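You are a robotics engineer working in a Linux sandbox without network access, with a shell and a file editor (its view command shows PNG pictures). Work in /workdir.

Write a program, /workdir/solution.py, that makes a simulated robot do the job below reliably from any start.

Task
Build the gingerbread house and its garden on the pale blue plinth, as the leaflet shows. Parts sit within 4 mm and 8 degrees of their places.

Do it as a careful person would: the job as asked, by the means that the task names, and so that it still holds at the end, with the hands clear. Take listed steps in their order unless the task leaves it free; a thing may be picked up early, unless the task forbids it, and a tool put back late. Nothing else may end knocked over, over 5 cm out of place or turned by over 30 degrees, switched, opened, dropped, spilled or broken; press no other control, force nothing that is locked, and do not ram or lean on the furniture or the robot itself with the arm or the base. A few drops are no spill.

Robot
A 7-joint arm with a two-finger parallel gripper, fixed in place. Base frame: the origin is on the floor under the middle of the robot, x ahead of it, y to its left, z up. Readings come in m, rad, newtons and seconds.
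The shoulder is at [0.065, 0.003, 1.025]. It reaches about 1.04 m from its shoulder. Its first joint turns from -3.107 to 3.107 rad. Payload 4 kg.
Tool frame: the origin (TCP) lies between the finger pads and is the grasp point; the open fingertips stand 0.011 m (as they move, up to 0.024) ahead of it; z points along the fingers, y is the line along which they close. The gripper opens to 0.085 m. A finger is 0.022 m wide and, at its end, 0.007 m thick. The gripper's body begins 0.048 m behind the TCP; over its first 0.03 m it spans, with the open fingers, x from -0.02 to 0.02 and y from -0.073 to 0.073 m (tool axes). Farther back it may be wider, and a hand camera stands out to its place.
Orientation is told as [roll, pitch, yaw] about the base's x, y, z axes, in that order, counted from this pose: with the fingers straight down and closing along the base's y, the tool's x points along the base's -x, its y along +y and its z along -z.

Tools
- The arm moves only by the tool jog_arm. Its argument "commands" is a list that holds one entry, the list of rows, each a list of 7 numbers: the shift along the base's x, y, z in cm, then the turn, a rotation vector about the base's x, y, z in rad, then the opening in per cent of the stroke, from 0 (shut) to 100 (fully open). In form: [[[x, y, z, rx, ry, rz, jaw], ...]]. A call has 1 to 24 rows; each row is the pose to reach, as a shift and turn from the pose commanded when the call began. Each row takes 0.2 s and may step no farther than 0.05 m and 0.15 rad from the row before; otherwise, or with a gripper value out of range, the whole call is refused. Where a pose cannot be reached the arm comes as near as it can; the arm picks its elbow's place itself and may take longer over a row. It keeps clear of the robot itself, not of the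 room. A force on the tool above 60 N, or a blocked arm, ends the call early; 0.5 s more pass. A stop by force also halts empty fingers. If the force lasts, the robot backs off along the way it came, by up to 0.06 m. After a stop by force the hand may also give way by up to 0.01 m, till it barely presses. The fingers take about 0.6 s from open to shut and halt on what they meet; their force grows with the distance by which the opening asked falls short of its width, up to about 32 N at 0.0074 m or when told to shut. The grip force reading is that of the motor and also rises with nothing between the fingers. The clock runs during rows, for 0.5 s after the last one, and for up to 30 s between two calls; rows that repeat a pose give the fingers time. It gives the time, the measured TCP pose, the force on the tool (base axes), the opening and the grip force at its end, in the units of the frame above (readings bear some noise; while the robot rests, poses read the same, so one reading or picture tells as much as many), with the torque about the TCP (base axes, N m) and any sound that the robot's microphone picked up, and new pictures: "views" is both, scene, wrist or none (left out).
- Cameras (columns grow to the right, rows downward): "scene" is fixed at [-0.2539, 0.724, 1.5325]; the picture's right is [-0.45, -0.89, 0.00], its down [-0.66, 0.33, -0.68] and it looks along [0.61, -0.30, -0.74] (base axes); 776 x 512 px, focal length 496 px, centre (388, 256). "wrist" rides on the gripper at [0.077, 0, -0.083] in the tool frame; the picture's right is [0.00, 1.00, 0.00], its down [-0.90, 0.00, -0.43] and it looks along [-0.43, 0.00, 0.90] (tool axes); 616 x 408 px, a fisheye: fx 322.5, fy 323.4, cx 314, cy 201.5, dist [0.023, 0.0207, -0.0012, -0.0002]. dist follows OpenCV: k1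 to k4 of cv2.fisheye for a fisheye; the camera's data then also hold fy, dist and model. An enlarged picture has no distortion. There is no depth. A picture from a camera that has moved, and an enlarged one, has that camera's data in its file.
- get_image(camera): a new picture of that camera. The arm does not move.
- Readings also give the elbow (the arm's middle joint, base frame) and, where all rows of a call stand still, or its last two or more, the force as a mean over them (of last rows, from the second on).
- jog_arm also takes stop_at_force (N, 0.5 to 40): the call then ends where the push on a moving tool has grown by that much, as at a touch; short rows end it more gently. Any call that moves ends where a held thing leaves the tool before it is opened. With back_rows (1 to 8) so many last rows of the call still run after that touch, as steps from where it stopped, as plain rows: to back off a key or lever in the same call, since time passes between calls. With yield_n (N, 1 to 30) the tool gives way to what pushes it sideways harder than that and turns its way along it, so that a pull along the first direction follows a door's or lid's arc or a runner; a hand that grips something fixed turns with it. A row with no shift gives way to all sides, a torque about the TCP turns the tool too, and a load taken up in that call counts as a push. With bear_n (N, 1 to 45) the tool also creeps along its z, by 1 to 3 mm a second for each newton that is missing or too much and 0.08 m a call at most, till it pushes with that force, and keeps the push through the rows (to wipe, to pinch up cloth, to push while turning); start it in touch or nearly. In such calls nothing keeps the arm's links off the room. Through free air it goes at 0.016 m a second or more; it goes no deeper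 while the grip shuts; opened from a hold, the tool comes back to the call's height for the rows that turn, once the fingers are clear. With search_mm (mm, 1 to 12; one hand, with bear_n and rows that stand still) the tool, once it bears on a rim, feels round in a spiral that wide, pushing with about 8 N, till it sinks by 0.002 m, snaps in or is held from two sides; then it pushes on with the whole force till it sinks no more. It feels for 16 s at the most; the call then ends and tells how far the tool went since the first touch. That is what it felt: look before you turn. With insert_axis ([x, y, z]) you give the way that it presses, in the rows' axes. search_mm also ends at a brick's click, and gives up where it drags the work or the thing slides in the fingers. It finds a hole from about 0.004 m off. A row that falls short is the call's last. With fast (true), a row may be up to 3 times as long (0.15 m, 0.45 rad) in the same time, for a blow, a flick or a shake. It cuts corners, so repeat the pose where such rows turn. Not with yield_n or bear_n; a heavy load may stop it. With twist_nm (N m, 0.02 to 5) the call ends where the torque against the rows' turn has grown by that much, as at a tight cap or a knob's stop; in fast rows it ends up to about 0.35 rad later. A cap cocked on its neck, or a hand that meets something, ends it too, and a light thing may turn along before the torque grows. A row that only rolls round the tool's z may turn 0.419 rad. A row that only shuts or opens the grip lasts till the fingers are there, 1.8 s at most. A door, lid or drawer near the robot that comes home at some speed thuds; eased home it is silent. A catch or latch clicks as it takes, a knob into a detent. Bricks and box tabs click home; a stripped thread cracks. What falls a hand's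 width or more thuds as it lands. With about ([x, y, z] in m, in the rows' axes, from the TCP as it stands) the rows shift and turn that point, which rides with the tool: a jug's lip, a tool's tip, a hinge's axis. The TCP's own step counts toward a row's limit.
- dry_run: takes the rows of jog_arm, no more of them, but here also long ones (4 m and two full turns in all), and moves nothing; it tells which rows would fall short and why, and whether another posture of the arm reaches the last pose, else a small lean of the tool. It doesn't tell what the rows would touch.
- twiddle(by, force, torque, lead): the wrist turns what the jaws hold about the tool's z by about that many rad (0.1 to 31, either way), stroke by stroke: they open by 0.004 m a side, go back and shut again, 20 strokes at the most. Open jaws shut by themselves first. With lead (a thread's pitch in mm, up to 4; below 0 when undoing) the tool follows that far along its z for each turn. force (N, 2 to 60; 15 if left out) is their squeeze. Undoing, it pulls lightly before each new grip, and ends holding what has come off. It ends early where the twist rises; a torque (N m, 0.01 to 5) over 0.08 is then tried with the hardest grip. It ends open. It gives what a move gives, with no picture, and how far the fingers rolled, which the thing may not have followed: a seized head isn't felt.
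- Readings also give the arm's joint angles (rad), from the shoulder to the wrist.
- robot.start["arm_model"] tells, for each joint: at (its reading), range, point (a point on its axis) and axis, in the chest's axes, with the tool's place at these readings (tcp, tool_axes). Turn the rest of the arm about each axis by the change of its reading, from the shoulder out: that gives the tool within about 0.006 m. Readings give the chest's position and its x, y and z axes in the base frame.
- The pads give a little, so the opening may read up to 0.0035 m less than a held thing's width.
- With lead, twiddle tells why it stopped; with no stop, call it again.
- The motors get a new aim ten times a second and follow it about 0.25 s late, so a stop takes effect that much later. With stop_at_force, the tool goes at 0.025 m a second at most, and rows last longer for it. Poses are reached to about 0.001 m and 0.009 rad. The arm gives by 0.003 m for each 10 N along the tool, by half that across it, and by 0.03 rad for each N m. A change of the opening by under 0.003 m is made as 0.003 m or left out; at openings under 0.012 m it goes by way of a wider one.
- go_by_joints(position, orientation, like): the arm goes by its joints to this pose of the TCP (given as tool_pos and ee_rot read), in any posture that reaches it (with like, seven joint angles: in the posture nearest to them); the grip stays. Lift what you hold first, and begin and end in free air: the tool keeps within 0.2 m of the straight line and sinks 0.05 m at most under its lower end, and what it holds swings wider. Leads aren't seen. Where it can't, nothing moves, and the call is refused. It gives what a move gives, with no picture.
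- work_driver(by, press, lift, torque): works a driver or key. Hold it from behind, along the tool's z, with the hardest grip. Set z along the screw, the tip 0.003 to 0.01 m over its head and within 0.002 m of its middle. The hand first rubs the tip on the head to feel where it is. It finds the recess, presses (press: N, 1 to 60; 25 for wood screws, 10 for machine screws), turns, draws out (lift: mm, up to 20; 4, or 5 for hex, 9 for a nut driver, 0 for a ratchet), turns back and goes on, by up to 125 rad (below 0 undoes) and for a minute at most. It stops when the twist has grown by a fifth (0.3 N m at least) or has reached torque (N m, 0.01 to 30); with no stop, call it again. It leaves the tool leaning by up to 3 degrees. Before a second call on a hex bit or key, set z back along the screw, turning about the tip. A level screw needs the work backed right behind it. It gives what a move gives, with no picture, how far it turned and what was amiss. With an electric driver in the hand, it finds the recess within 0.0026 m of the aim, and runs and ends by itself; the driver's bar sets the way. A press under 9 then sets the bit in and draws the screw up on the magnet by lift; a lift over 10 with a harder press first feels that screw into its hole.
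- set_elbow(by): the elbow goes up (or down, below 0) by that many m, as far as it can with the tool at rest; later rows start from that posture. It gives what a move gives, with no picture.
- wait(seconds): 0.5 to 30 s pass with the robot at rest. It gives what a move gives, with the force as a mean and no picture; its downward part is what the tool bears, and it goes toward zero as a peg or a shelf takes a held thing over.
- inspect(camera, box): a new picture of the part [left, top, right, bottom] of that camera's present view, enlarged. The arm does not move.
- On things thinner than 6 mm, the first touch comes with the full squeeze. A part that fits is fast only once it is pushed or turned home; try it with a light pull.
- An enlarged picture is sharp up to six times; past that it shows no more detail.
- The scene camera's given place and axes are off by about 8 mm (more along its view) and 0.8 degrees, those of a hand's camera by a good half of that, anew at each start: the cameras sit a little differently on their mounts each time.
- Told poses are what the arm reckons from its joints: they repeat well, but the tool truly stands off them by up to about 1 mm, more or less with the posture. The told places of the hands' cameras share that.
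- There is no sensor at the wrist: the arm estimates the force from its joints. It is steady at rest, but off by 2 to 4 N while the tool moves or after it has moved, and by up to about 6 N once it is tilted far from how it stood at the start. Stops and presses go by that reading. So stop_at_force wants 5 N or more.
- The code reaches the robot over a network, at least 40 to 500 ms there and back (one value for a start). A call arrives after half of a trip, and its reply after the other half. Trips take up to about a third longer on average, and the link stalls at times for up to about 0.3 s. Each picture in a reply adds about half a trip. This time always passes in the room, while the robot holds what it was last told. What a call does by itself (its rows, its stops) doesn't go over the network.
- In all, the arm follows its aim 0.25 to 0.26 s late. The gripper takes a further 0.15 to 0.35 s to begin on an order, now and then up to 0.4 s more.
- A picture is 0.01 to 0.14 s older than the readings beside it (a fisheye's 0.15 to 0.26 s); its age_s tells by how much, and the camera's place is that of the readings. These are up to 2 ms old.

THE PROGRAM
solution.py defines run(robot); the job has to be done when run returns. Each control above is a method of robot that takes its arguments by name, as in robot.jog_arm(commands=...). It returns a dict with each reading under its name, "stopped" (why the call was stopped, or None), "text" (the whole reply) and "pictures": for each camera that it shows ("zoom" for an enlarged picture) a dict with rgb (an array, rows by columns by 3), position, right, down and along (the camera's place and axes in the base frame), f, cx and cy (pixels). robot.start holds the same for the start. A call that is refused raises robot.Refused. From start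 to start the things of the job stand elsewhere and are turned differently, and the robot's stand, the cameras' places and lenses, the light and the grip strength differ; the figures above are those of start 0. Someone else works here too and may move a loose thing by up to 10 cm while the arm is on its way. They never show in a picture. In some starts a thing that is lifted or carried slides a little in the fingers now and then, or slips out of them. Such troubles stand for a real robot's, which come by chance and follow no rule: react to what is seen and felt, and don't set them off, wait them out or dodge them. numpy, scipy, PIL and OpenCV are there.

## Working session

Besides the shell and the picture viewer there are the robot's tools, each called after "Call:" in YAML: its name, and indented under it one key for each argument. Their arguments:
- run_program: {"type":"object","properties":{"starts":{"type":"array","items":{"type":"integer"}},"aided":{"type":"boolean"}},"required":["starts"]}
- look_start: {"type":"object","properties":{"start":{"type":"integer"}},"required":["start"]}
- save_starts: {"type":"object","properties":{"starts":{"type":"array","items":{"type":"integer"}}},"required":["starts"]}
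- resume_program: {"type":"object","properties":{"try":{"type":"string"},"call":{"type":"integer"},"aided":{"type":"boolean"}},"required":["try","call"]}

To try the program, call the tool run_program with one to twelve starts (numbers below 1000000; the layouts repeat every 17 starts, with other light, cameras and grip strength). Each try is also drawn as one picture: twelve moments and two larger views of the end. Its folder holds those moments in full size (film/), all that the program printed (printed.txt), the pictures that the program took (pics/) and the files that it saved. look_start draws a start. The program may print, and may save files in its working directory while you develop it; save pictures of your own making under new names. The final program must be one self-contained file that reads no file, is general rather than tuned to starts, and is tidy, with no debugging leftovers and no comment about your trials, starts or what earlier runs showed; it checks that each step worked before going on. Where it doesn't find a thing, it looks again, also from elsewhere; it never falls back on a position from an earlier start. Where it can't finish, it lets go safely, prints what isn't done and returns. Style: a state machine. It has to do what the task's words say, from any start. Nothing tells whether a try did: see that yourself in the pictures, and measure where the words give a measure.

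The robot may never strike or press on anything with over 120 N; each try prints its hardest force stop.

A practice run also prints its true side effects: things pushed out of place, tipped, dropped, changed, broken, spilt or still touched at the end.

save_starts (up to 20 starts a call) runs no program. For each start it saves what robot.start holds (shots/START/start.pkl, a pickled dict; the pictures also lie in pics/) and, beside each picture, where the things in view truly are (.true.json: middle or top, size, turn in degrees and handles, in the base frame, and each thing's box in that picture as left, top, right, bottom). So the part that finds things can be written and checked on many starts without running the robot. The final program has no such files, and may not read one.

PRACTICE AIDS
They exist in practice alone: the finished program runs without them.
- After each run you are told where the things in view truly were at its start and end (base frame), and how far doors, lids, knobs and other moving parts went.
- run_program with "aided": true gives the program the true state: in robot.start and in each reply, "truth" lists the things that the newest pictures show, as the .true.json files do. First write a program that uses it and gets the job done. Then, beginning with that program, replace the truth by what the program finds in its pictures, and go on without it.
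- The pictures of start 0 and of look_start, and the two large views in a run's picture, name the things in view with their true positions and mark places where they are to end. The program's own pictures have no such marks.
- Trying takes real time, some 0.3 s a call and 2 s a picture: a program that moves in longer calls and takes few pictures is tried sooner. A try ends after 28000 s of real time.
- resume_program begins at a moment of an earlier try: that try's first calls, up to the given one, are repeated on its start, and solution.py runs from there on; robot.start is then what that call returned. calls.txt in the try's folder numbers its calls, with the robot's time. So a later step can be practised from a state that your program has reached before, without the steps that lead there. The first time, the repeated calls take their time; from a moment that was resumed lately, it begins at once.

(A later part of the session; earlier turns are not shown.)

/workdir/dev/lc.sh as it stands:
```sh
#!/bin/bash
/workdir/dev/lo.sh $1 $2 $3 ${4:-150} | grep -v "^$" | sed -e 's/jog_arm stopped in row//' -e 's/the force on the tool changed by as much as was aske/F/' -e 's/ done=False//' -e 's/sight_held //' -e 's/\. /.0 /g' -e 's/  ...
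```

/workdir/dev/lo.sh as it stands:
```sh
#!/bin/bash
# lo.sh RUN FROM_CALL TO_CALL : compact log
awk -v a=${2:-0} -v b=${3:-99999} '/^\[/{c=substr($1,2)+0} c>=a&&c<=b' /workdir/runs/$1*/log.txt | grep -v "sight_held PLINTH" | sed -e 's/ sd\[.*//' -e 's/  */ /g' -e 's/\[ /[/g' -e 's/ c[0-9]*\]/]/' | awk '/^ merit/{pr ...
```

View /workdir/pics/m1.png

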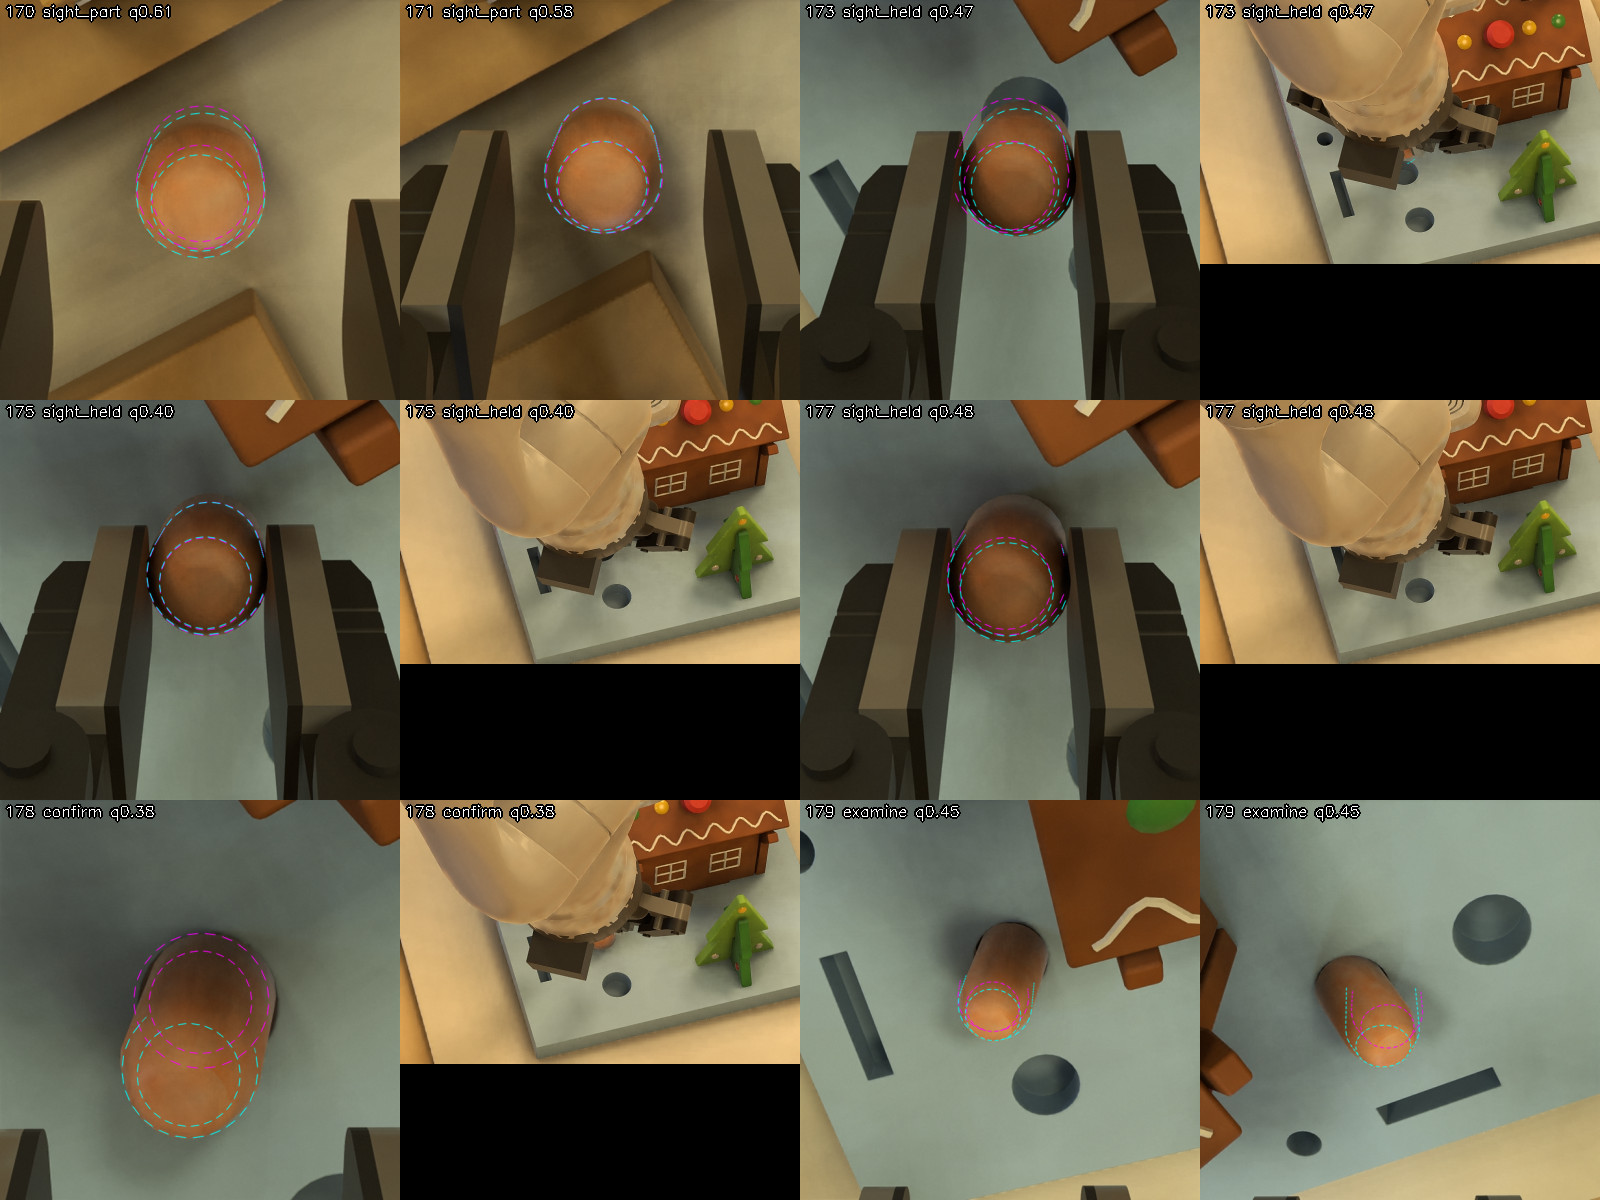

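View /workdir/pics/m.png

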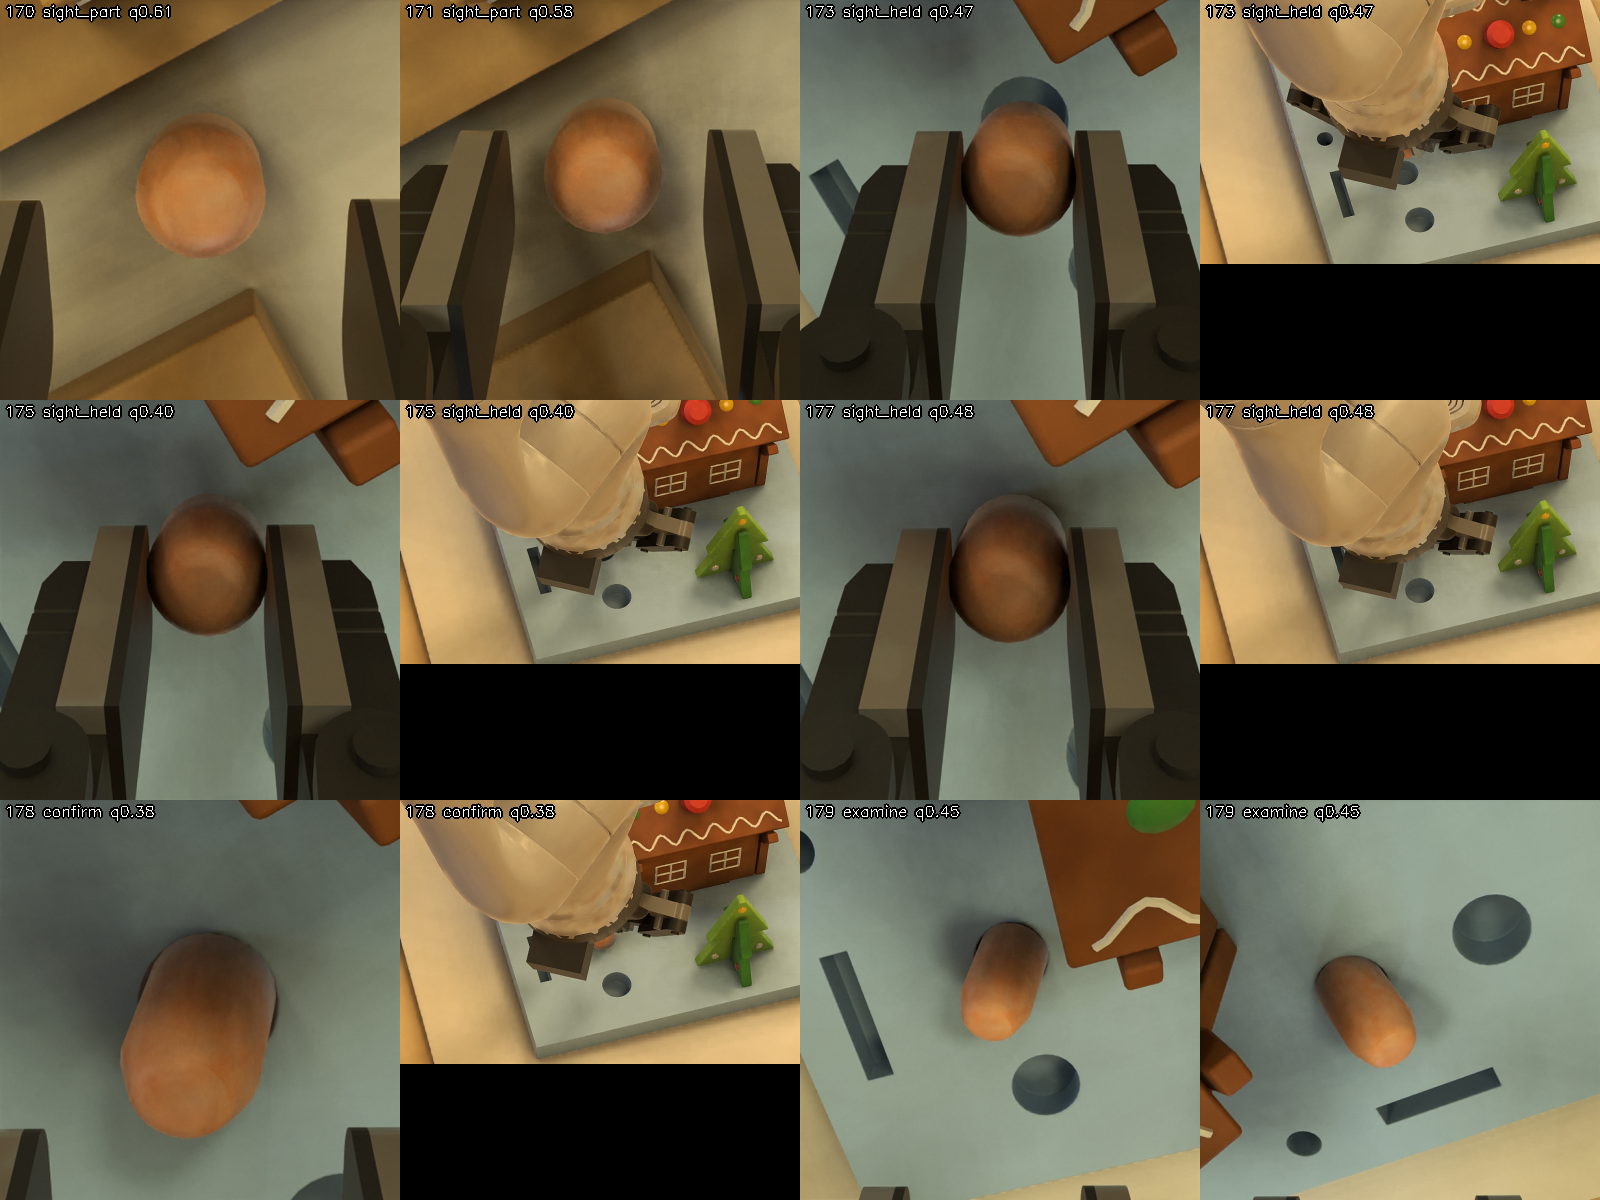

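```bash
cd /workdir; cat src/b_kit.py | sed -n 1,117p | cut -c1-160
```

```text
# ---------------------------------------------------------------------------------------------------- the kit
# The kit's frame lies in the middle of the plinth's top: x to the back, y to the left, z up.
# A plate's own frame lies in the middle of its shoulder line: x along it, y through it, z up.

PLATE = 7.0
TAB_DEPTH = 13.0
MAT_Z, TABLE_Z = -17.0, -23.0
ROOF_SLOPE, RIDGE_Z = 35.0, 92.0
HOUSE_MIDDLE = np.array([30, 0, 0]) * MM


def plate(colour, middle_pieces, side_pieces=(), tab=0, marks=(), side_marks=()):
    """A symmetric plate from the right halves of its middle pieces and from its right-hand pieces."""
    if tab:
        middle_pieces = [*middle_pieces, [(tab, 0), (tab, 1.5 - TAB_DEPTH), (tab - 1.5, -TAB_DEPTH)]]
    outlines = [half + mirrored(half) for half in middle_pieces]
    outlines += [outline for piece in side_pieces for outline in (piece, mirrored(piece))]
    marks = [*marks, *side_marks, *[(mirrored(outline), tint) for outline, tint in side_marks]]
    faces = [at(y=-PLATE / 2 - 0.7, roll=90), at(y=PLATE / 2 + 0.7, yaw=180, roll=90)]
    return Shape([(slab(outline, PLATE), colour) for outline in outlines],
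                 [(face, outline, tint) for face in faces for outline, tint in marks], rounding=0.8)


def gable(marks):
    body = [[(50, 0), (50, 57), (0, RIDGE_Z)]]
    hook = [[(50, 40), (55.7, 45.2), (54.1, 54.1), (50, 57)], [(55.7, 45.2), (64.5, 57.8), (59.3, 61.5), (54.1, 54.1)]]
    return plate("ginger", body, hook, 30, marks, [(stroke((0.6, 86), (46.3, 54), 1.9), "icing")])


def arc(z, radius, first):
    return [(radius * math.cos(a * DEG), z + radius * math.sin(a * DEG)) for a in range(first, 91, 30)]


DOORWAY = [(12, 2)] + arc(29, 12, 0)
DOOR_GABLE = gable([(circle(0, 65.5, 6.6, 12), "red"), (DOORWAY + mirrored(DOORWAY)[-2::-1], "dark")])
WINDOW_GABLE = gable([(circle(0, 65.5, 6.6, 12), "yellow")])
WALL = plate("ginger", [[(42, 0), (42, 54)]], tab=24)
DARK_TREE = plate("fir", [[(27, 0), (14.5, 25)]], [[(3.8, 25), (14.5, 25), (14, 26), (3.8, 26)],
                                                   [(3.8, 26), (21, 26), (8.5, 50), (5.3, 50), (3.8, 46)]], 12)
LIGHT_TREE = plate("lime", [[(21, 26.5), (2, 66)]], [[(5.3, 0), (27, 0), (14, 26.5), (3.8, 26.5), (3.8, 1.5)]])
FIGURE = plate("ginger", [[(13, 0), (9, 22)], [(9, 22), (9, 34)], [(7, 34), (7, 38)], arc(45, 10, -30)],
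               [[(9, 26), (21, 25), (23, 29.5), (21, 34), (9, 34)]], 10)
DOOR = plate("crimson", [[(12, 0)] + arc(28, 12, 0)], tab=8)
FENCE = plate("wafer", [[(27, 0), (27, 16)]],
              [[(x - 4.8, 16), (x + 4.8, 16), (x + 4.8, 22), (x, 27), (x - 4.8, 22)] for x in (7.4, 22.2)], 18,
              [(rectangle(0, 7.5, 50, 1.9), "icing")])
CANDY = Shape([(lathed([(3.8, -13), (5, -11.5), (5, 47), (3.2, 49)], 16), "icing")])
GUMDROP_PROFILE = [(7.8, 0), (9, 1.2), (9, 20.5), (6.6, 26.2), (2.5, 29)]
ORANGE_GUMDROP = Shape([(lathed(GUMDROP_PROFILE), "orange")], spacing=2)
PURPLE_GUMDROP = Shape([(lathed(GUMDROP_PROFILE), "purple")], spacing=2)
PANEL = Shape([(box(59, 31, (0, 6)), "ginger"), (lathed([(9, 6), (9, 17), (6, 20)]), "red")],
              [(at(z=7), circle(x, 0, 4.5, 12), tint)
               for x, tint in ((-42, "fir"), (-22, "yellow"), (22, "yellow"), (42, "fir"))], rounding=0.4)
ROLL = Shape([(lathed([(6, -59), (7, -58), (7, 58), (6, 59)], 16)[:, ::-1], "wafer")])
CHIMNEY_LEG = [(18, 0), (18, 18), (8, 18), (8, 5), (15, 0)]
CHIMNEY = Shape([(box(18, 11, (18, 36)), "chocolate"), (slab(CHIMNEY_LEG, 22), "chocolate"),
                 (slab(mirrored(CHIMNEY_LEG), 22), "chocolate"), (box(18.5, 11.5, (36, 39)), "icing")],
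                rounding=0.4, spacing=2)

SLOTS = [(-16, 0, 7.6, 60.6), (76, 0, 7.6, 60.6), (-40, -18, 16.6, 7.6), (-40, 75, 7.6, 20.6)] + [
    (x, side * y, length, width) for side in (1, -1)
    for x, y, length, width in ((30, 46.5, 48.6, 7.6), (40, 106, 7.6, 24.6), (-86, 75, 7.6, 36.6))]
HOLES = [(-86, 30, 5.35), (-86, -30, 5.35), (-42, -70, 9.5), (-42, -108, 9.5)]
PLINTH = Shape([(box(105, 140, (MAT_Z, 0)), "blue")],
               [(at(), outline, "socket") for outline in
                [rectangle(*slot) for slot in SLOTS] + [circle(*hole, 20) for hole in HOLES]], spacing=3)
LEAFLET_SPACE = Shape([(slab([(0, 0), (170, 290), (300, 290), (300, 0)], 900), "paper")])


def levelled(shape, pose):
    """For a round part that lies on its side, the equivalent pose whose y axis is level."""
    axis = 0 if shape is ROLL else 2
    if shape not in (ROLL, CANDY, ORANGE_GUMDROP, PURPLE_GUMDROP) or abs(pose[2, axis]) > 0.7:
        return pose
    level = unit(np.cross(UP, pose[:3, axis]))
    return frame(pose[:3, 3], turn(turn_between(pose[:3, 1], level)) @ pose[:3, :3])


# ---------------------------------------------------------------------------------------------------- the hand

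# The ends of the fully open fingers in the tool's frame: the pads, and the grey tips that carry them.
OPEN_FINGERTIPS = Shape([(box(10.7, y, z) * [1, side, 1] + [0, 0.35, 0], "dark") for side in (1, -1)
                         for y, z in (((42.6, 44), (-28.4, 8.6)), ((44, 49.35), (-28.4, 5.6)))],
                        [(at(10.7, pitch=90), rectangle(11.4, side * 46.7 + 0.35, 34, 5.35), "dark")
                         for side in (1, -1)], spacing=1.5)


def fingertip(opening):
    """How far the fingertips stand ahead of the TCP, in mm, at an opening in mm."""
    return math.sqrt(57.5 ** 2 - (opening / 2 - 5.7) ** 2) - 33.3


@functools.lru_cache(maxsize=None)
def hand(opening, with_wrist=True):
    """The fingers, and the rest of the hand if asked for, in the tool's frame, at an opening in whole mm."""
    def link(outline, half_width):
        return np.array([(x, y, z) for y, z in outline for x in (-half_width, half_width)])

    def bar(start, end, radius, half_width):
        return link(np.vstack([circle(*start, radius, 8), circle(*end, radius, 8)]), half_width)

    half, tip = opening / 2, fingertip(opening)
    crank = 0.8 * (1 - opening / 85) - 0.12
    knuckle = (30.6 + 31.7 * math.cos(crank), -83.5 + 31.7 * math.sin(crank))
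    finger = [box(11, (half, half + 7.3), (tip - 38, tip)),
              link([(half + 7, tip - 4), (half + 12, tip - 6), (half + 14, tip - 38), (half + 7, tip - 38)], 9),
              link([(half + 2, tip - 38), (half + 14, tip - 34), (half + 31, tip - 47), (half + 31, tip - 57),
                    (half + 2, tip - 52)], 13.5),
              bar((half + 7.5, tip - 44.5), (13.2, -77.5), 6.5, 19.5),
              bar((half + 25.5, tip - 51), knuckle, 6.5, 12), bar((30.6, -83.5), knuckle, 7.5, 12.5)]
    fixed = [box(19, 38, (-100, -63)), lathed([(39, -140), (39, -90)], 12), lathed([(47, -330), (43, -135)], 12),
             box((74, 106), 14, (-116, -84)), box((35, 80), 6, (-125, -100)), box((-66, -38), 20, (-135, -80)),
             box((35, 85), 48, (-178, -135))]
    pieces = finger + [piece * [1, -1, 1] for piece in finger] + (fixed if with_wrist else [])
    return Shape([(piece, "dark") for piece in pieces], spacing=4)
```

```bash
cd /workdir; bash dev/lc.sh 029_start66 1040 1100 150 | cut -c1-150; bash dev/lc.sh 029_start66 1185 1345 150 | cut -c1-150 | grep -v "^ ask" | head -90
```

```text
[1043] insert w17.6 g3.0 F[2.0 1.0 -2.] off[-0.3 0.4 16.5][0.0 -0.4 0.3]
 fit263 PURPLE_GUMDROP m0.56 d[0.6 -0.1 0.9][0.1 -0.6 -0.1]
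[1049] release w17.6 g2.4 F[1.0 0.0 -1.] off[0.1 0.5 7.0 ][0.2 0.0 0.2]
[1051] check w27.2 g0.1 F[2.0 -1.0 -1.] off[0.0 0.0 0.][0.0 0.0 0.]
 fit264 confirm PURPLE_GUMDROP m0.73 d[-0.1 0.3 2.1][-0.5 -1.1 0.1]
[1054] choose purple gumdrop w27.2 g0.1 F[2.0 -1.0 -1.] off[-0.1 0.3 2.1][-0.5 -1.1 0.1] done=True
[1054] reach right candy stick w27.2 g0.1 F[2.0 -1.0 -1.] 
 fit265 sight_part CANDY m0.47 d[-0.4 0.0 0.0 ][0.0 -0.1 0.0 ]
[1060] grip w23.2 g0.0 F[2.0 0.0 -2.] plan 0.1 g0.0 pk0.0 z[0.0 -0.0 -1.] x[0.0 1.0 0.] -> z[-0.0 -0.0 -1.] x[1.0 0.0 0.] r2 True
 fit266 sight_part CANDY m0.41 d[-0.1 -0.1 0.0 ][0.1 -0.0 0.0 ]
 ask 7.0 -> 10.0/11.1
[1063] lift w10.0 g11.1 F[2.0 -0.0 -1.] 
[1064] carry w10.0 g10.8 F[4.0 -2.0 -3.] 
[1066] approach w10.0 g11.2 F[2.0 -1.0 -1.] 
 fit268 CANDY m0.24 d[0.3 -0.2 -0.2][-0.2 -0.4 0.0 ]
[1072] align w10.0 g10.6 F[3.0 -0.0 -2.] off[0.3 0.1 41.5][-0.0 -0.3 -0.0 ]
 fit270 CANDY m0.16 d[0.3 -0.2 -0.4][-0.1 -0.4 0.0 ]
[1076] insert w10.0 g11.6 F[3.0 -0.0 -2.] off[0.4 0.2 16.8][-0.0 -0.2 -0.0 ]
 STOPPED  6: F [0.3353, 0.2505, 0.8042] [1.0, -0.1, -0.7] 0.01 11.1
 fit272 CANDY m0.14 d[0.3 -0.2 -0.1][-0.2 -0.5 0.0 ]
[1082] withdraw w10.0 g10.8 F[1.0 -0.0 -0.] off[0.1 0.3 12.2][-0.0 -0.3 0.0 ]
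[1083] align w10.0 g10.5 F[2.0 0.0 -2.] off[0.1 0.3 12.2][-0.0 -0.3 0.0 ]
 fit274 CANDY m0.20 d[0.3 -0.3 -0.4][-0.2 -0.5 0.0 ]
[1087] insert w10.0 g10.8 F[2.0 0.0 -2.] off[0.0 0.0 17.5][-0.1 -0.3 -0.0 ]
 fit276 CANDY m0.12 d[0.1 -0.1 0.0 ][-0.1 -0.2 0.0 ]
 fit278 CANDY m0.06 d[-0.1 -0.0 0.1][-0.0 0.1 0.0 ]
[1098] release w10.0 g10.9 F[1.0 -0.0 2.] off[-0.2 0.2 1.0 ][0.2 0.4 0.0 ]
[1100] check w19.2 g0.0 F[2.0 -0.0 -2.] off[0.0 0.0 0.][0.0 0.0 0.]
 fit279 confirm CANDY m0.41 d[-0.4 -0.9 0.7][0.1 -0.0 -0.2]
[1185] grip w19.6 g0.0 F[1.0 -0.0 -2.] plan 1.8 g1.0 pk0.0 z[0.0 0.2 -1.0 ] x[0.0 1.0 0.2] -> z[-0.0 -0.2 -1.0 ] x[-0.0 -1.0 0.2] r2 True
 fit303 sight_part FENCE m0.50 d[0.2 -0.0 0.2][0.1 0.1 -0.2]
[1188] lift w7.2 g5.2 F[1.0 -0.0 -2.] 
[1189] carry w7.2 g5.0 F[2.0 -1.0 -1.] 
[1193] approach w6.8 g4.9 F[2.0 0.0 -2.] 
 fit305 FENCE m0.34 d[-0.2 0.5 -0.8][-0.5 -0.7 0.3]
[1199] align w6.8 g4.5 F[2.0 -1.0 -1.] off[-0.1 0.5 41.3][-0.6 -0.6 0.4]
 fit307 FENCE m0.32 d[0.0 0.4 -1.0 ][-0.5 -1.0 0.4]
[1203] insert w6.8 g5.4 F[2.0 -2.0 -1.] off[0.5 -0.3 15.9][0.1 -0.4 -0.1]
 fit309 FENCE m0.31 d[0.7 0.7 -1.5][-0.1 -2.0 0.4]
 fit311 FENCE m0.28 d[0.9 0.7 -1.2][-0.2 -3.1 0.3]
[1214] release w6.8 g4.6 F[1.0 2.0 -1.] off[1.0 0.2 1.6][0.4 -2.2 -0.1]
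[1216] check w16.0 g0.1 F[2.0 -0.0 -2.] off[0.0 0.0 0.][0.0 0.0 0.]
 fit312 confirm FENCE m0.44 d[0.7 0.1 0.7][-0.1 1.0 -0.3]
[1219] choose left fence w16.0 g0.1 F[2.0 -0.0 -2.] off[0.7 0.1 0.7][-0.1 1.0 -0.3] done=True
[1219] review w16.0 g0.1 F[2.0 -0.0 -2.] 
 fit313 review PLINTH m0.58 d[0.3 -0.2 -0.0 ][-0.0 -0.0 0.]
 fit314 review PLINTH m0.58 d[0.3 -0.2 -0.0 ][-0.0 -0.0 0.]
 fit315 confirm PANEL m0.54 d[1.0 -0.2 -0.8][0.5 0.1 -0.1]
 fit316 confirm PANEL m0.54 d[3.7 0.8 -0.4][-0.6 0.2 0.2]
 fit317 confirm ROLL m0.58 d[-0.4 0.7 -0.7][-0.9 0.2 0.0 ]
 fit318 confirm CHIMNEY m0.57 d[-0.5 1.8 -0.6][0.3 0.6 -0.1]
 fit319 confirm DARK_TREE m0.46 d[0.5 0.6 -0.6][0.3 0.3 -0.5]
 fit320 confirm DARK_TREE m0.49 d[0.6 -0.2 -0.8][-0.2 -0.7 0.4]
 fit321 confirm LIGHT_TREE m0.49 d[0.6 0.5 -1.7][0.1 -0.3 -0.8]
 fit322 confirm LIGHT_TREE m0.54 d[0.3 0.6 -2.0 ][0.3 0.3 -0.5]
 fit323 confirm DOOR m0.60 d[0.8 -0.5 -0.4][-0.2 -0.2 0.1]
 fit324 confirm FIGURE m0.52 d[0.7 -0.0 -0.1][-0.7 0.2 -0.1]
 fit325 confirm ORANGE_GUMDROP m0.59 d[-0.8 -0.5 -1.0 ][1.3 -0.1 0.1]
 fit326 confirm PURPLE_GUMDROP m0.78 d[0.2 0.2 0.1][0.7 1.0 0.2]
 fit327 confirm CANDY m0.45 d[0.6 0.1 0.5][-0.7 0.3 0.0 ]
 fit328 confirm CANDY m0.48 d[0.9 0.1 0.5][-0.5 -0.1 0.2]
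 fit329 confirm FENCE m0.27 d[0.8 -0.3 1.1][-2.1 -0.4 -0.3]
 fit330 confirm FENCE m0.35 d[-1.0 0.1 -0.7][1.3 -1.1 -0.2]
[1244] choose w16.0 g0.1 F[2.0 -0.0 -2.] 
[1244] examine right roof panel w16.0 g0.1 F[2.0 -0.0 -2.] 
 fit331 examine PANEL m0.53 d[-0.2 0.5 -0.1][0.3 0.2 -0.0 ]
 at_rest right roof panel m0.00 
 seated right roof panel m0.53 [34.0 -33.0 82.] up[-0.0 0.6 0.8] x[1.0 -0.0 -0.]
[1252] reach right roof panel w16.0 g0.2 F[1.0 -1.0 -2.] 
 fit332 sight_part CHIMNEY m0.84 d[0.4 -0.1 -0.2][0.3 -0.1 -0.2]
[1257] grip w48.8 g0.1 F[2.0 0.0 -0.] plan 0.3 g0.3 pk0.0 z[0.0 0.0 -1.] x[1.0 0.0 0.] -> z[0.0 -0.0 -1.] x[0.0 1.0 0.] r2 False
 fit333 sight_part CHIMNEY m0.80 d[-0.0 0.2 -0.2][0.5 -0.0 -0.1]
[1260] lift w36.4 g8.9 F[2.0 0.0 0.] 
[1261] carry w36.4 g8.9 F[1.0 -0.0 -2.] 
[1263] approach w36.4 g8.4 F[3.0 0.0 -2.] 
 fit334 CHIMNEY m0.76 d[0.0 -0.9 0.6][-0.6 1.0 -0.4]
[1268] align w36.4 g8.4 F[3.0 -2.0 -2.] off[-0.1 -0.9 37.8][-0.6 0.9 -0.3]
 fit335 CHIMNEY m0.74 d[0.1 -0.9 0.5][-0.6 1.0 -0.4]
[1271] insert w36.4 g8.9 F[3.0 -2.0 -2.] off[0.1 -0.3 12.3][-0.2 0.4 -0.0 ]
 fit336 CHIMNEY m0.69 d[0.1 -1.0 0.3][-0.3 1.1 -0.5]
[1276] release w36.4 g8.0 F[2.0 -1.0 2.] off[0.3 -0.1 1.4][0.1 0.5 -0.1]
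[1278] choose chimney w44.8 g0.0 F[2.0 -1.0 -1.] off[0.0 0.0 0.][0.0 0.0 0.]
[1278] examine right roof panel w44.8 g0.0 F[2.0 -1.0 -1.] 
 fit337 examine PANEL m0.54 d[-0.1 -0.6 0.5][-0.4 -0.0 -0.1]
 at_rest right roof panel m0.26 [32.0 -30.0 11.] up[-0.1 -0.0 1.0 ] x[-1.0 -0.0 -0.1]
 seated right roof panel m0.54 [34.0 -34.0 82.] up[-0.0 0.6 0.8] x[1.0 -0.0 -0.]
[1285] reach right roof panel w44.8 g0.0 F[2.0 1.0 -3.] 
 fit338 sight_part ROLL m0.71 d[-0.0 -0.2 0.1][-0.0 0.1 -0.1]
[1289] grip w25.6 g0.1 F[1.0 -2.0 -1.] plan 0.9 g0.3 pk0.3 z[-0.0 -0.0 -1.] x[1.0 0.0 -0.] -> z[0.0 -0.0 -1.] x[0.0 1.0 0.] r2 False
 fit339 sight_part ROLL m0.47 d[-0.1 -0.3 0.1][0.0 0.1 -0.0 ]
[1292] lift w11.2 g4.5 F[1.0 -2.0 -0.] 
[1293] carry w11.2 g5.2 F[2.0 -1.0 -3.] 
[1295] approach w11.2 g5.0 F[2.0 -1.0 -1.] 
 fit340 ROLL m0.23 d[-0.3 0.8 -2.2][0.3 -2.6 0.5]
[1300] align w11.2 g5.1 F[1.0 0.0 -1.] off[-0.1 0.1 34.4][0.2 -2.6 0.4]
 fit341 ROLL m0.23 d[-0.0 0.8 -2.2][0.3 -2.2 0.5]
[1303] insert w11.2 g5.0 F[1.0 0.0 -1.] off[-0.0 -0.2 11.9][0.2 0.3 0.2]
 fit342 ROLL m0.22 d[-0.1 0.4 -2.9][0.1 -2.5 0.3]
[1308] release w11.2 g4.1 F[2.0 -1.0 -1.] off[0.2 -0.4 -0.6][0.0 0.0 0.1]
[1310] choose ridge roll w21.6 g0.0 F[3.0 -1.0 -1.] off[0.0 0.0 0.][0.0 0.0 0.]
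[1310] examine right roof panel w21.6 g0.0 F[3.0 -1.0 -1.] 
 fit343 examine PANEL m0.57 d[0.1 -0.1 0.3][1.0 -0.7 0.4]
 at_rest right roof panel m0.55 [37.0 -51.0 10.] up[-0.0 0.1 1.0 ] x[1.0 -0.0 -0.]
 seated right roof panel m0.57 [34.0 -34.0 82.] up[0.0 0.6 0.8] x[1.0 -0.0 0.]
[1319] reach right roof panel w21.6 g0.1 F[2.0 -0.0 -1.] 
 fit344 sight_part PANEL m0.49 d[-0.1 0.0 -0.5][1.4 -0.5 -0.3]
[1323] grip w30.8 g0.1 F[2.0 0.0 -0.] plan 1.2 g1.2 pk0.0 z[0.0 0.6 -0.8] x[0.0 -0.8 -0.6] -> z[0.0 0.6 -0.8] x[0.0 0.8 0.6] r2 True
 fit345 sight_part PANEL m0.50 d[0.2 -0.1 -0.2][-0.1 -0.0 0.0 ]
[1328] lift w18.0 g7.4 F[2.0 -0.0 0.] 
[1329] carry w18.0 g7.7 F[1.0 -0.0 -3.] 
[1332] approach w18.0 g7.7 F[2.0 -0.0 -3.] 
 fit347 PANEL m0.50 d[0.3 0.8 0.5][-0.3 -0.2 -0.5]
[1338] align w18.0 g7.5 F[2.0 -0.0 -1.] off[-0.3 25.3 33.0 ][-0.1 -0.1 -0.7]
 fit349 PANEL m0.54 d[0.2 0.0 0.3][0.2 -0.1 0.0 ]
[1342] insert w18.0 g7.6 F[2.0 -1.0 -1.] off[0.5 8.6 13.3][0.2 -0.1 0.4]
 fit351 PANEL m0.53 d[0.4 0.1 0.2][0.5 -0.1 0.1]
```

```bash
cd /workdir; grep -n "confirm PANEL\|examine PANEL" runs/029_start*/log.txt | sed -e 's/  */ /g' -e 's/runs.029_start//' -e 's/.log.txt//' | cut -c1-100; bash dev/lc.sh 029_start70 45 100 150; bash dev/lc.sh 029_start70 175 250 150
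```

```text
63:142: fit55 examine PANEL m0.66 d[0.4 0. 0.4][-0.8 -0.2 0.1]
63:162: fit64 confirm PANEL m0.56 d[ 0.4 -0.3 0.7][-0.6 0.1 0.1]
63:165: fit65 examine PANEL m0.68 d[-0.1 0.5 0.6][ 0.9 -0.9 0. ]
63:185: fit74 confirm PANEL m0.51 d[-0.2 0.2 0.8][ 0.8 -0.1 -0.3]
63:515: fit231 confirm PANEL m0.54 d[ 0.2 -0.4 -0.5][ 0.1 0. -0. ]
63:516: fit232 confirm PANEL m0.49 d[ 0.1 0.3 -0.4][-1.4 0.3 0.2]
66:145: fit57 examine PANEL m0.71 d[-0.2 0.3 0.8][-1.3 0.5 -0. ]
66:164: fit66 confirm PANEL m0.52 d[-0.7 -0.1 1.2][-0.7 -0.1 -0. ]
66:167: fit67 examine PANEL m0.66 d[-0.1 0.2 1.1][-1.9 -0.6 -0.1]
66:186: fit76 confirm PANEL m0.54 d[ 0.4 -0.4 1. ][ 0.5 -0.4 -0.2]
66:732: fit315 confirm PANEL m0.54 d[ 1. -0.2 -0.8][ 0.5 0.1 -0.1]
66:733: fit316 confirm PANEL m0.54 d[ 3.7 0.8 -0.4][-0.6 0.2 0.2]
66:750: fit331 examine PANEL m0.53 d[-0.2 0.5 -0.1][ 0.3 0.2 -0. ]
66:769: fit337 examine PANEL m0.54 d[-0.1 -0.6 0.5][-0.4 -0. -0.1]
66:788: fit343 examine PANEL m0.57 d[ 0.1 -0.1 0.3][ 1. -0.7 0.4]
66:810: fit352 confirm PANEL m0.53 d[ 0.4 -1.3 0.7][ 0.2 -0.3 0.1]
66:863: fit375 confirm PANEL m0.53 d[ 0.3 -0.2 0.1][0.1 0.1 0.2]
66:864: fit376 confirm PANEL m0.51 d[-0.1 1.6 0. ][-0.1 0. 0. ]
67:141: fit55 examine PANEL m0.69 d[ 0.7 -0. 0.7][1.4 0.5 0.2]
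67:161: fit64 confirm PANEL m0.66 d[-0.3 -0.9 1. ][ 0.1 -0. 0.1]
67:164: fit65 examine PANEL m0.69 d[-0.3 -0.3 0. ][1.8 0.3 0. ]
67:184: fit74 confirm PANEL m0.51 d[-0.1 0.1 1.4][ 0.7 -0.5 -0.2]
67:512: fit231 confirm PANEL m0.52 d[ 0.5 1. -0.5][ 0.3 0.4 -0.3]
67:513: fit232 confirm PANEL m0.50 d[ 0.1 0.3 -1.1][-1.1 0.7 0.3]
68:141: fit55 examine PANEL m0.64 d[0.1 0.2 1.3][-0.6 0.3 -0. ]
68:161: fit64 confirm PANEL m0.55 d[ 0.1 -0.2 0.6][-0.6 0.1 0.3]
68:164: fit65 examine PANEL m0.60 d[-0.5 -0.2 -0. ][ 1.7 -1.5 -0.3]
68:185: fit74 confirm PANEL m0.48 d[-0.6 -0.3 1.7][ 0.5 -0.5 -0.6]
68:543: fit241 confirm PANEL m0.49 d[ 0.6 -0. 0. ][ 0.2 -0.2 -0.4]
68:544: fit242 confirm PANEL m0.46 d[ 0.5 0.9 -1.5][-0.9 0.6 0.5]
69:144: fit57 examine PANEL m0.62 d[ 0.2 -0.3 0.4][-1.4 -0.3 -0. ]
69:165: fit66 confirm PANEL m0.38 d[ 0.1 -1.8 0.6][ 0.5 -0. -0. ]
69:168: fit67 examine PANEL m0.59 d[-0.3 -0.4 -1.2][-1.3 -1. -0. ]
69:191: fit76 confirm PANEL m0.52 d[-0.2 0. 0.1][ 1.3 -0.5 -0.2]
69:523: fit234 confirm PANEL m0.46 d[ 0.3 1.4 -0.3][ 0.1 -0.1 -0.1]
69:524: fit235 confirm PANEL m0.44 d[ 0.4 1.1 -0.7][-2.1 0.7 0.2]
70:185: fit74 examine PANEL m0.67 d[-0.1 -0.6 0.9][2.2 0.2 0. ]
70:206: fit83 confirm PANEL m0.50 d[ 0.6 -0.5 1.4][-0.2 -0.3 0.2]
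70:209: fit84 examine PANEL m0.69 d[-0.9 0.3 -0.3][ 1.5 -0.9 -0.3]
70:230: fit93 confirm PANEL m0.59 d[-0.2 -0.1 0.9][ 0.6 0.1 -0.1]
70:562: fit251 confirm PANEL m0.56 d[ 0.7 0.3 -0.6][ 0.1 0.2 -0.1]
70:563: fit252 confirm PANEL m0.54 d[-0. 0.8 -0.7][-1. 0. 0.1]
71:141: fit55 examine PANEL m0.68 d[ 0.1 -0.8 0.6][ 0.1 -0.8 0. ]
71:160: fit64 confirm PANEL m0.48 d[-0.4 -0.2 1.2][-0.3 -0. 0. ]
71:163: fit65 examine PANEL m0.67 d[0.9 0.2 1.5][-0.2 0.7 0.3]
71:183: fit74 confirm PANEL m0.57 d[-0. 0.1 0.8][ 0.5 -0. -0.4]
71:522: fit242 confirm PANEL m0.55 d[ 0.3 0.3 -0.2][ 0.1 0.3 -0. ]
71:523: fit243 confirm PANEL m0.52 d[ 0.4 1. -0.5][-0.1 0.2 0.2]
72:143: fit56 examine PANEL m0.69 d[-0.3 0.2 0.3][-1.9 0. 0. ]
72:164: fit65 confirm PANEL m0.49 d[-0.4 -0.5 0.4][ 0. 0.4 -0. ]
72:167: fit66 examine PANEL m0.68 d[0.2 0. 0.3][-2.7 -0.6 0.1]
72:188: fit75 confirm PANEL m0.60 d[-0.3 -0.4 0.9][ 0.5 -0.1 -0.1]
72:516: fit232 confirm PANEL m0.52 d[0.5 0.7 0.3][ 0.3 -0.3 -0.1]
72:517: fit233 confirm PANEL m0.53 d[ 0.2 1. -0.3][-0.6 0.2 0.1]
72:539: fit249 confirm PANEL m0.53 d[0. 0.3 0.1][ 0. -0.2 0.1]
72:540: fit250 confirm PANEL m0.53 d[ 0.1 -0.2 -0.1][ 0.2 -0. 0.1]
73:144: fit55 examine PANEL m0.62 d[-0.2 -0.1 -0.4][ 2. 0.4 -0.1]
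73:164: fit64 confirm PANEL m0.43 d[0.7 0.2 1.6][ 0. -0.7 0.1]
73:167: fit65 examine PANEL m0.62 d[-0.5 0. 0.3][ 0.5 -0.3 -0. ]
73:187: fit74 confirm PANEL m0.53 d[-0.7 -0.3 0.8][ 0.6 0.1 -0. ]
73:521: fit231 confirm PANEL m0.50 d[ 0.4 -0.6 -1.1][-0.3 0.6 -0.1]
73:522: fit232 confirm PANEL m0.46 d[ 0.7 0.6 -0.9][-1. 0.1 -0. ]
74:141: fit55 examine PANEL m0.69 d[-0.4 -0.3 -0.8][-1. -1.6 0.2]
74:161: fit64 confirm PANEL m0.54 d[-0.4 -0.2 0.9][-0.6 -0. 0.2]
74:164: fit65 examine PANEL m0.67 d[-0.2 0.4 0.7][-1.9 -0.3 -0. ]
74:184: fit74 confirm PANEL m0.44 d[-0.1 -0.7 0.7][ 0.8 -0.4 -0.2]
74:528: fit237 confirm PANEL m0.54 d[ 0.2 -0.1 -0.6][ 0.7 0. -0.2]
74:529: fit238 confirm PANEL m0.52 d[ 0.7 1.1 -0.3][-0.9 0.1 0.5]
[50] lift w6.7 g2.3 F[-0.0 0.0 1.] 
[51] carry w6.7 g2.5 F[0.0 0.0 -2.] 
[53] approach w6.7 g3.0 F[1.0 0.0 -1.] 
 fit14 DOOR_GABLE m0.68 d[-0.8 0.1 1.5][0.3 0.8 0.1]
[59] align w6.7 g1.9 F[1.0 1.0 0.] off[-0.6 0.1 43.0 ][0.1 0.8 0.2]
 fit16 DOOR_GABLE m0.66 d[-0.8 -0.1 1.4][0.1 0.8 0.1]
[63] insert w6.7 g2.7 F[1.0 1.0 0.] off[-0.6 -0.1 16.7][0.1 0.0 -0.3]
 fit18 DOOR_GABLE m0.64 d[-0.9 -0.3 5.3][0.2 1.3 0.0 ]
[69] withdraw w6.7 g2.8 F[0.0 -1.0 3.] off[0.0 0.4 13.8][0.1 0.6 -0.2]
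[70] align w6.7 g2.7 F[1.0 1.0 0.] off[0.0 0.4 13.8][0.1 0.6 -0.2]
 fit20 DOOR_GABLE m0.64 d[-0.3 -0.4 0.8][-0.1 0.4 0.2]
[74] insert w6.7 g2.4 F[1.0 1.0 0.] off[0.3 -0.4 18.8][0.1 1.0 -0.2]
 fit22 DOOR_GABLE m0.62 d[-0.4 -0.2 5.9][-0.2 1.5 0.2]
[80] withdraw w6.7 g2.9 F[1.0 0.0 2.] off[-0.1 0.1 13.8][-0.3 0.9 -0.1]
[81] align w6.7 g2.9 F[2.0 0.0 1.] off[-0.1 0.1 13.8][-0.3 0.9 -0.1]
 fit24 DOOR_GABLE m0.61 d[-0.2 -0.0 0.3][0.1 0.4 0.1]
[85] insert w6.7 g2.8 F[1.0 0.0 1.] off[-0.3 -0.7 18.4][-0.2 1.3 -0.1]
 fit26 DOOR_GABLE m0.64 d[-0.6 0.5 -0.7][0.2 0.7 -0.1]
 fit28 DOOR_GABLE m0.63 d[-0.4 0.3 -0.4][-0.1 0.6 -0.1]
[96] release w7.3 g2.2 F[0.0 -0.0 5.] off[-0.2 -0.6 1.4][-0.2 0.2 -0.2]
[98] check w15.5 g0.1 F[-0.0 -0.0 -1.] off[0.0 0.0 0.][0.0 0.0 0.]
 fit29 confirm DOOR_GABLE m0.74 d[0.1 -0.2 1.3][-0.1 -0.1 -0.5]
[176] check w15.5 g0.1 F[0.0 0.0 0.] off[0.0 0.0 0.][0.0 0.0 0.]
 fit51 confirm WALL m0.70 d[0.2 0.3 0.2][0.0 0.2 -0.2]
[179] choose right wall w15.5 g0.1 F[0.0 -0.0 0.] off[0.2 0.3 0.2][0.0 0.2 -0.2] done=True
[179] reach left wall w15.5 g0.1 F[0.0 -0.0 0.] 
 fit52 sight_part WALL m0.86 d[-0.3 0.7 -0.3][-0.3 0.2 0.1]
[185] grip w19.5 g0.0 F[-1.0 -1.0 1.] plan 2.5 g2.0 pk0.5 z[0.0 0.7 -0.7] x[0.0 0.7 0.7] -> z[0.0 0.7 -0.7] x[0.0 0.7 0.7] r2 False
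 fit53 sight_part WALL m0.91 d[-0.1 0.1 -0.2][0.5 0.1 0.0 ]
 ask 6.2 -> 6.7/2.7
[188] lift w6.7 g2.7 F[-0.0 -1.0 1.] 
[189] carry w6.7 g2.3 F[-1.0 -0.0 0.] 
[191] approach w6.7 g3.2 F[-1.0 -2.0 -0.] 
 fit54 WALL m0.69 d[1.2 -1.0 0.6][-0.1 -0.8 0.2]
[196] align w6.7 g2.6 F[-2.0 -1.0 1.] off[1.4 -1.0 42.7][0.0 -0.8 0.1]
 fit55 WALL m0.66 d[1.2 -0.7 0.8][-0.0 -0.9 0.3]
[199] insert w6.7 g2.5 F[-2.0 -1.0 0.] off[0.3 0.2 17.4][-0.0 -0.2 0.2]
 fit56 WALL m0.70 d[1.3 -0.5 1.9][0.3 -1.4 0.3]
[204] withdraw w7.3 g2.2 F[-0.0 -2.0 5.] off[0.6 -0.2 11.7][0.3 -0.9 0.4]
[205] align w6.7 g3.1 F[-1.0 0.0 -2.] off[0.6 -0.2 11.7][0.3 -0.9 0.4]
 fit57 WALL m0.72 d[1.1 -0.9 2.3][-0.2 -1.2 0.0 ]
[208] insert w6.7 g3.2 F[-0.0 -0.0 -1.] off[0.3 -0.0 18.5][-0.1 -0.5 0.0 ]
 fit58 WALL m0.71 d[-0.1 0.1 1.5][0.1 -0.3 0.3]
[213] withdraw w6.7 g3.0 F[-0.0 -0.0 3.] off[0.2 -0.3 11.7][0.2 -0.6 0.2]
[214] align w7.3 g2.8 F[-0.0 -0.0 -0.] off[0.2 -0.3 11.7][0.2 -0.6 0.2]
 fit59 WALL m0.71 d[-0.1 0.1 2.1][-0.1 -0.6 0.2]
[217] insert w6.7 g2.9 F[0.0 -0.0 -0.] off[-0.1 0.3 18.3][0.1 -0.6 0.2]
 fit60 WALL m0.72 d[0.0 0.2 2.1][-0.5 -0.4 0.0 ]
 fit61 WALL m0.75 d[-0.2 -0.1 1.6][-0.1 -0.5 -0.2]
[226] release w7.3 g2.5 F[-0.0 -1.0 2.] off[-0.2 -1.8 -0.0 ][-0.1 0.1 -0.2]
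[228] choose left wall w15.5 g0.0 F[0.0 -1.0 -0.] off[0.0 0.0 0.][0.0 0.0 0.]
[228] examine left wall w15.5 g0.0 F[0.0 -1.0 -0.] 
 fit62 examine WALL m0.74 d[-0.4 -1.2 2.3][0.2 -0.0 -0.3]
[237] reach left wall w15.5 g0.0 F[1.0 1.0 0.] 
 fit63 sight_part WALL m0.87 d[0.4 0.3 -0.1][0.0 0.0 -0.1]
[242] grip w19.5 g0.0 F[0.0 -0.0 2.] plan 4.0 g0.2 pk0.0 z[-0.0 0.2 -1.0 ] x[0.0 1.0 0.2] -> z[0.2 -0.0 -1.0 ] x[1.0 -0.0 0.2] r3 True
 fit64 sight_part WALL m0.81 d[0.0 0.0 -0.2][-0.0 0.2 -0.0 ]
 ask 6.2 -> 7.3/2.5
[245] lift w7.3 g2.5 F[0.0 -0.0 2.] 
[246] carry w6.7 g2.7 F[0.0 -1.0 0.] 
[249] approach w6.7 g2.9 F[0.0 -0.0 1.] 
 fit66 WALL m0.65 d[-0.5 1.5 -2.0 ][0.2 0.0 -0.4]
```

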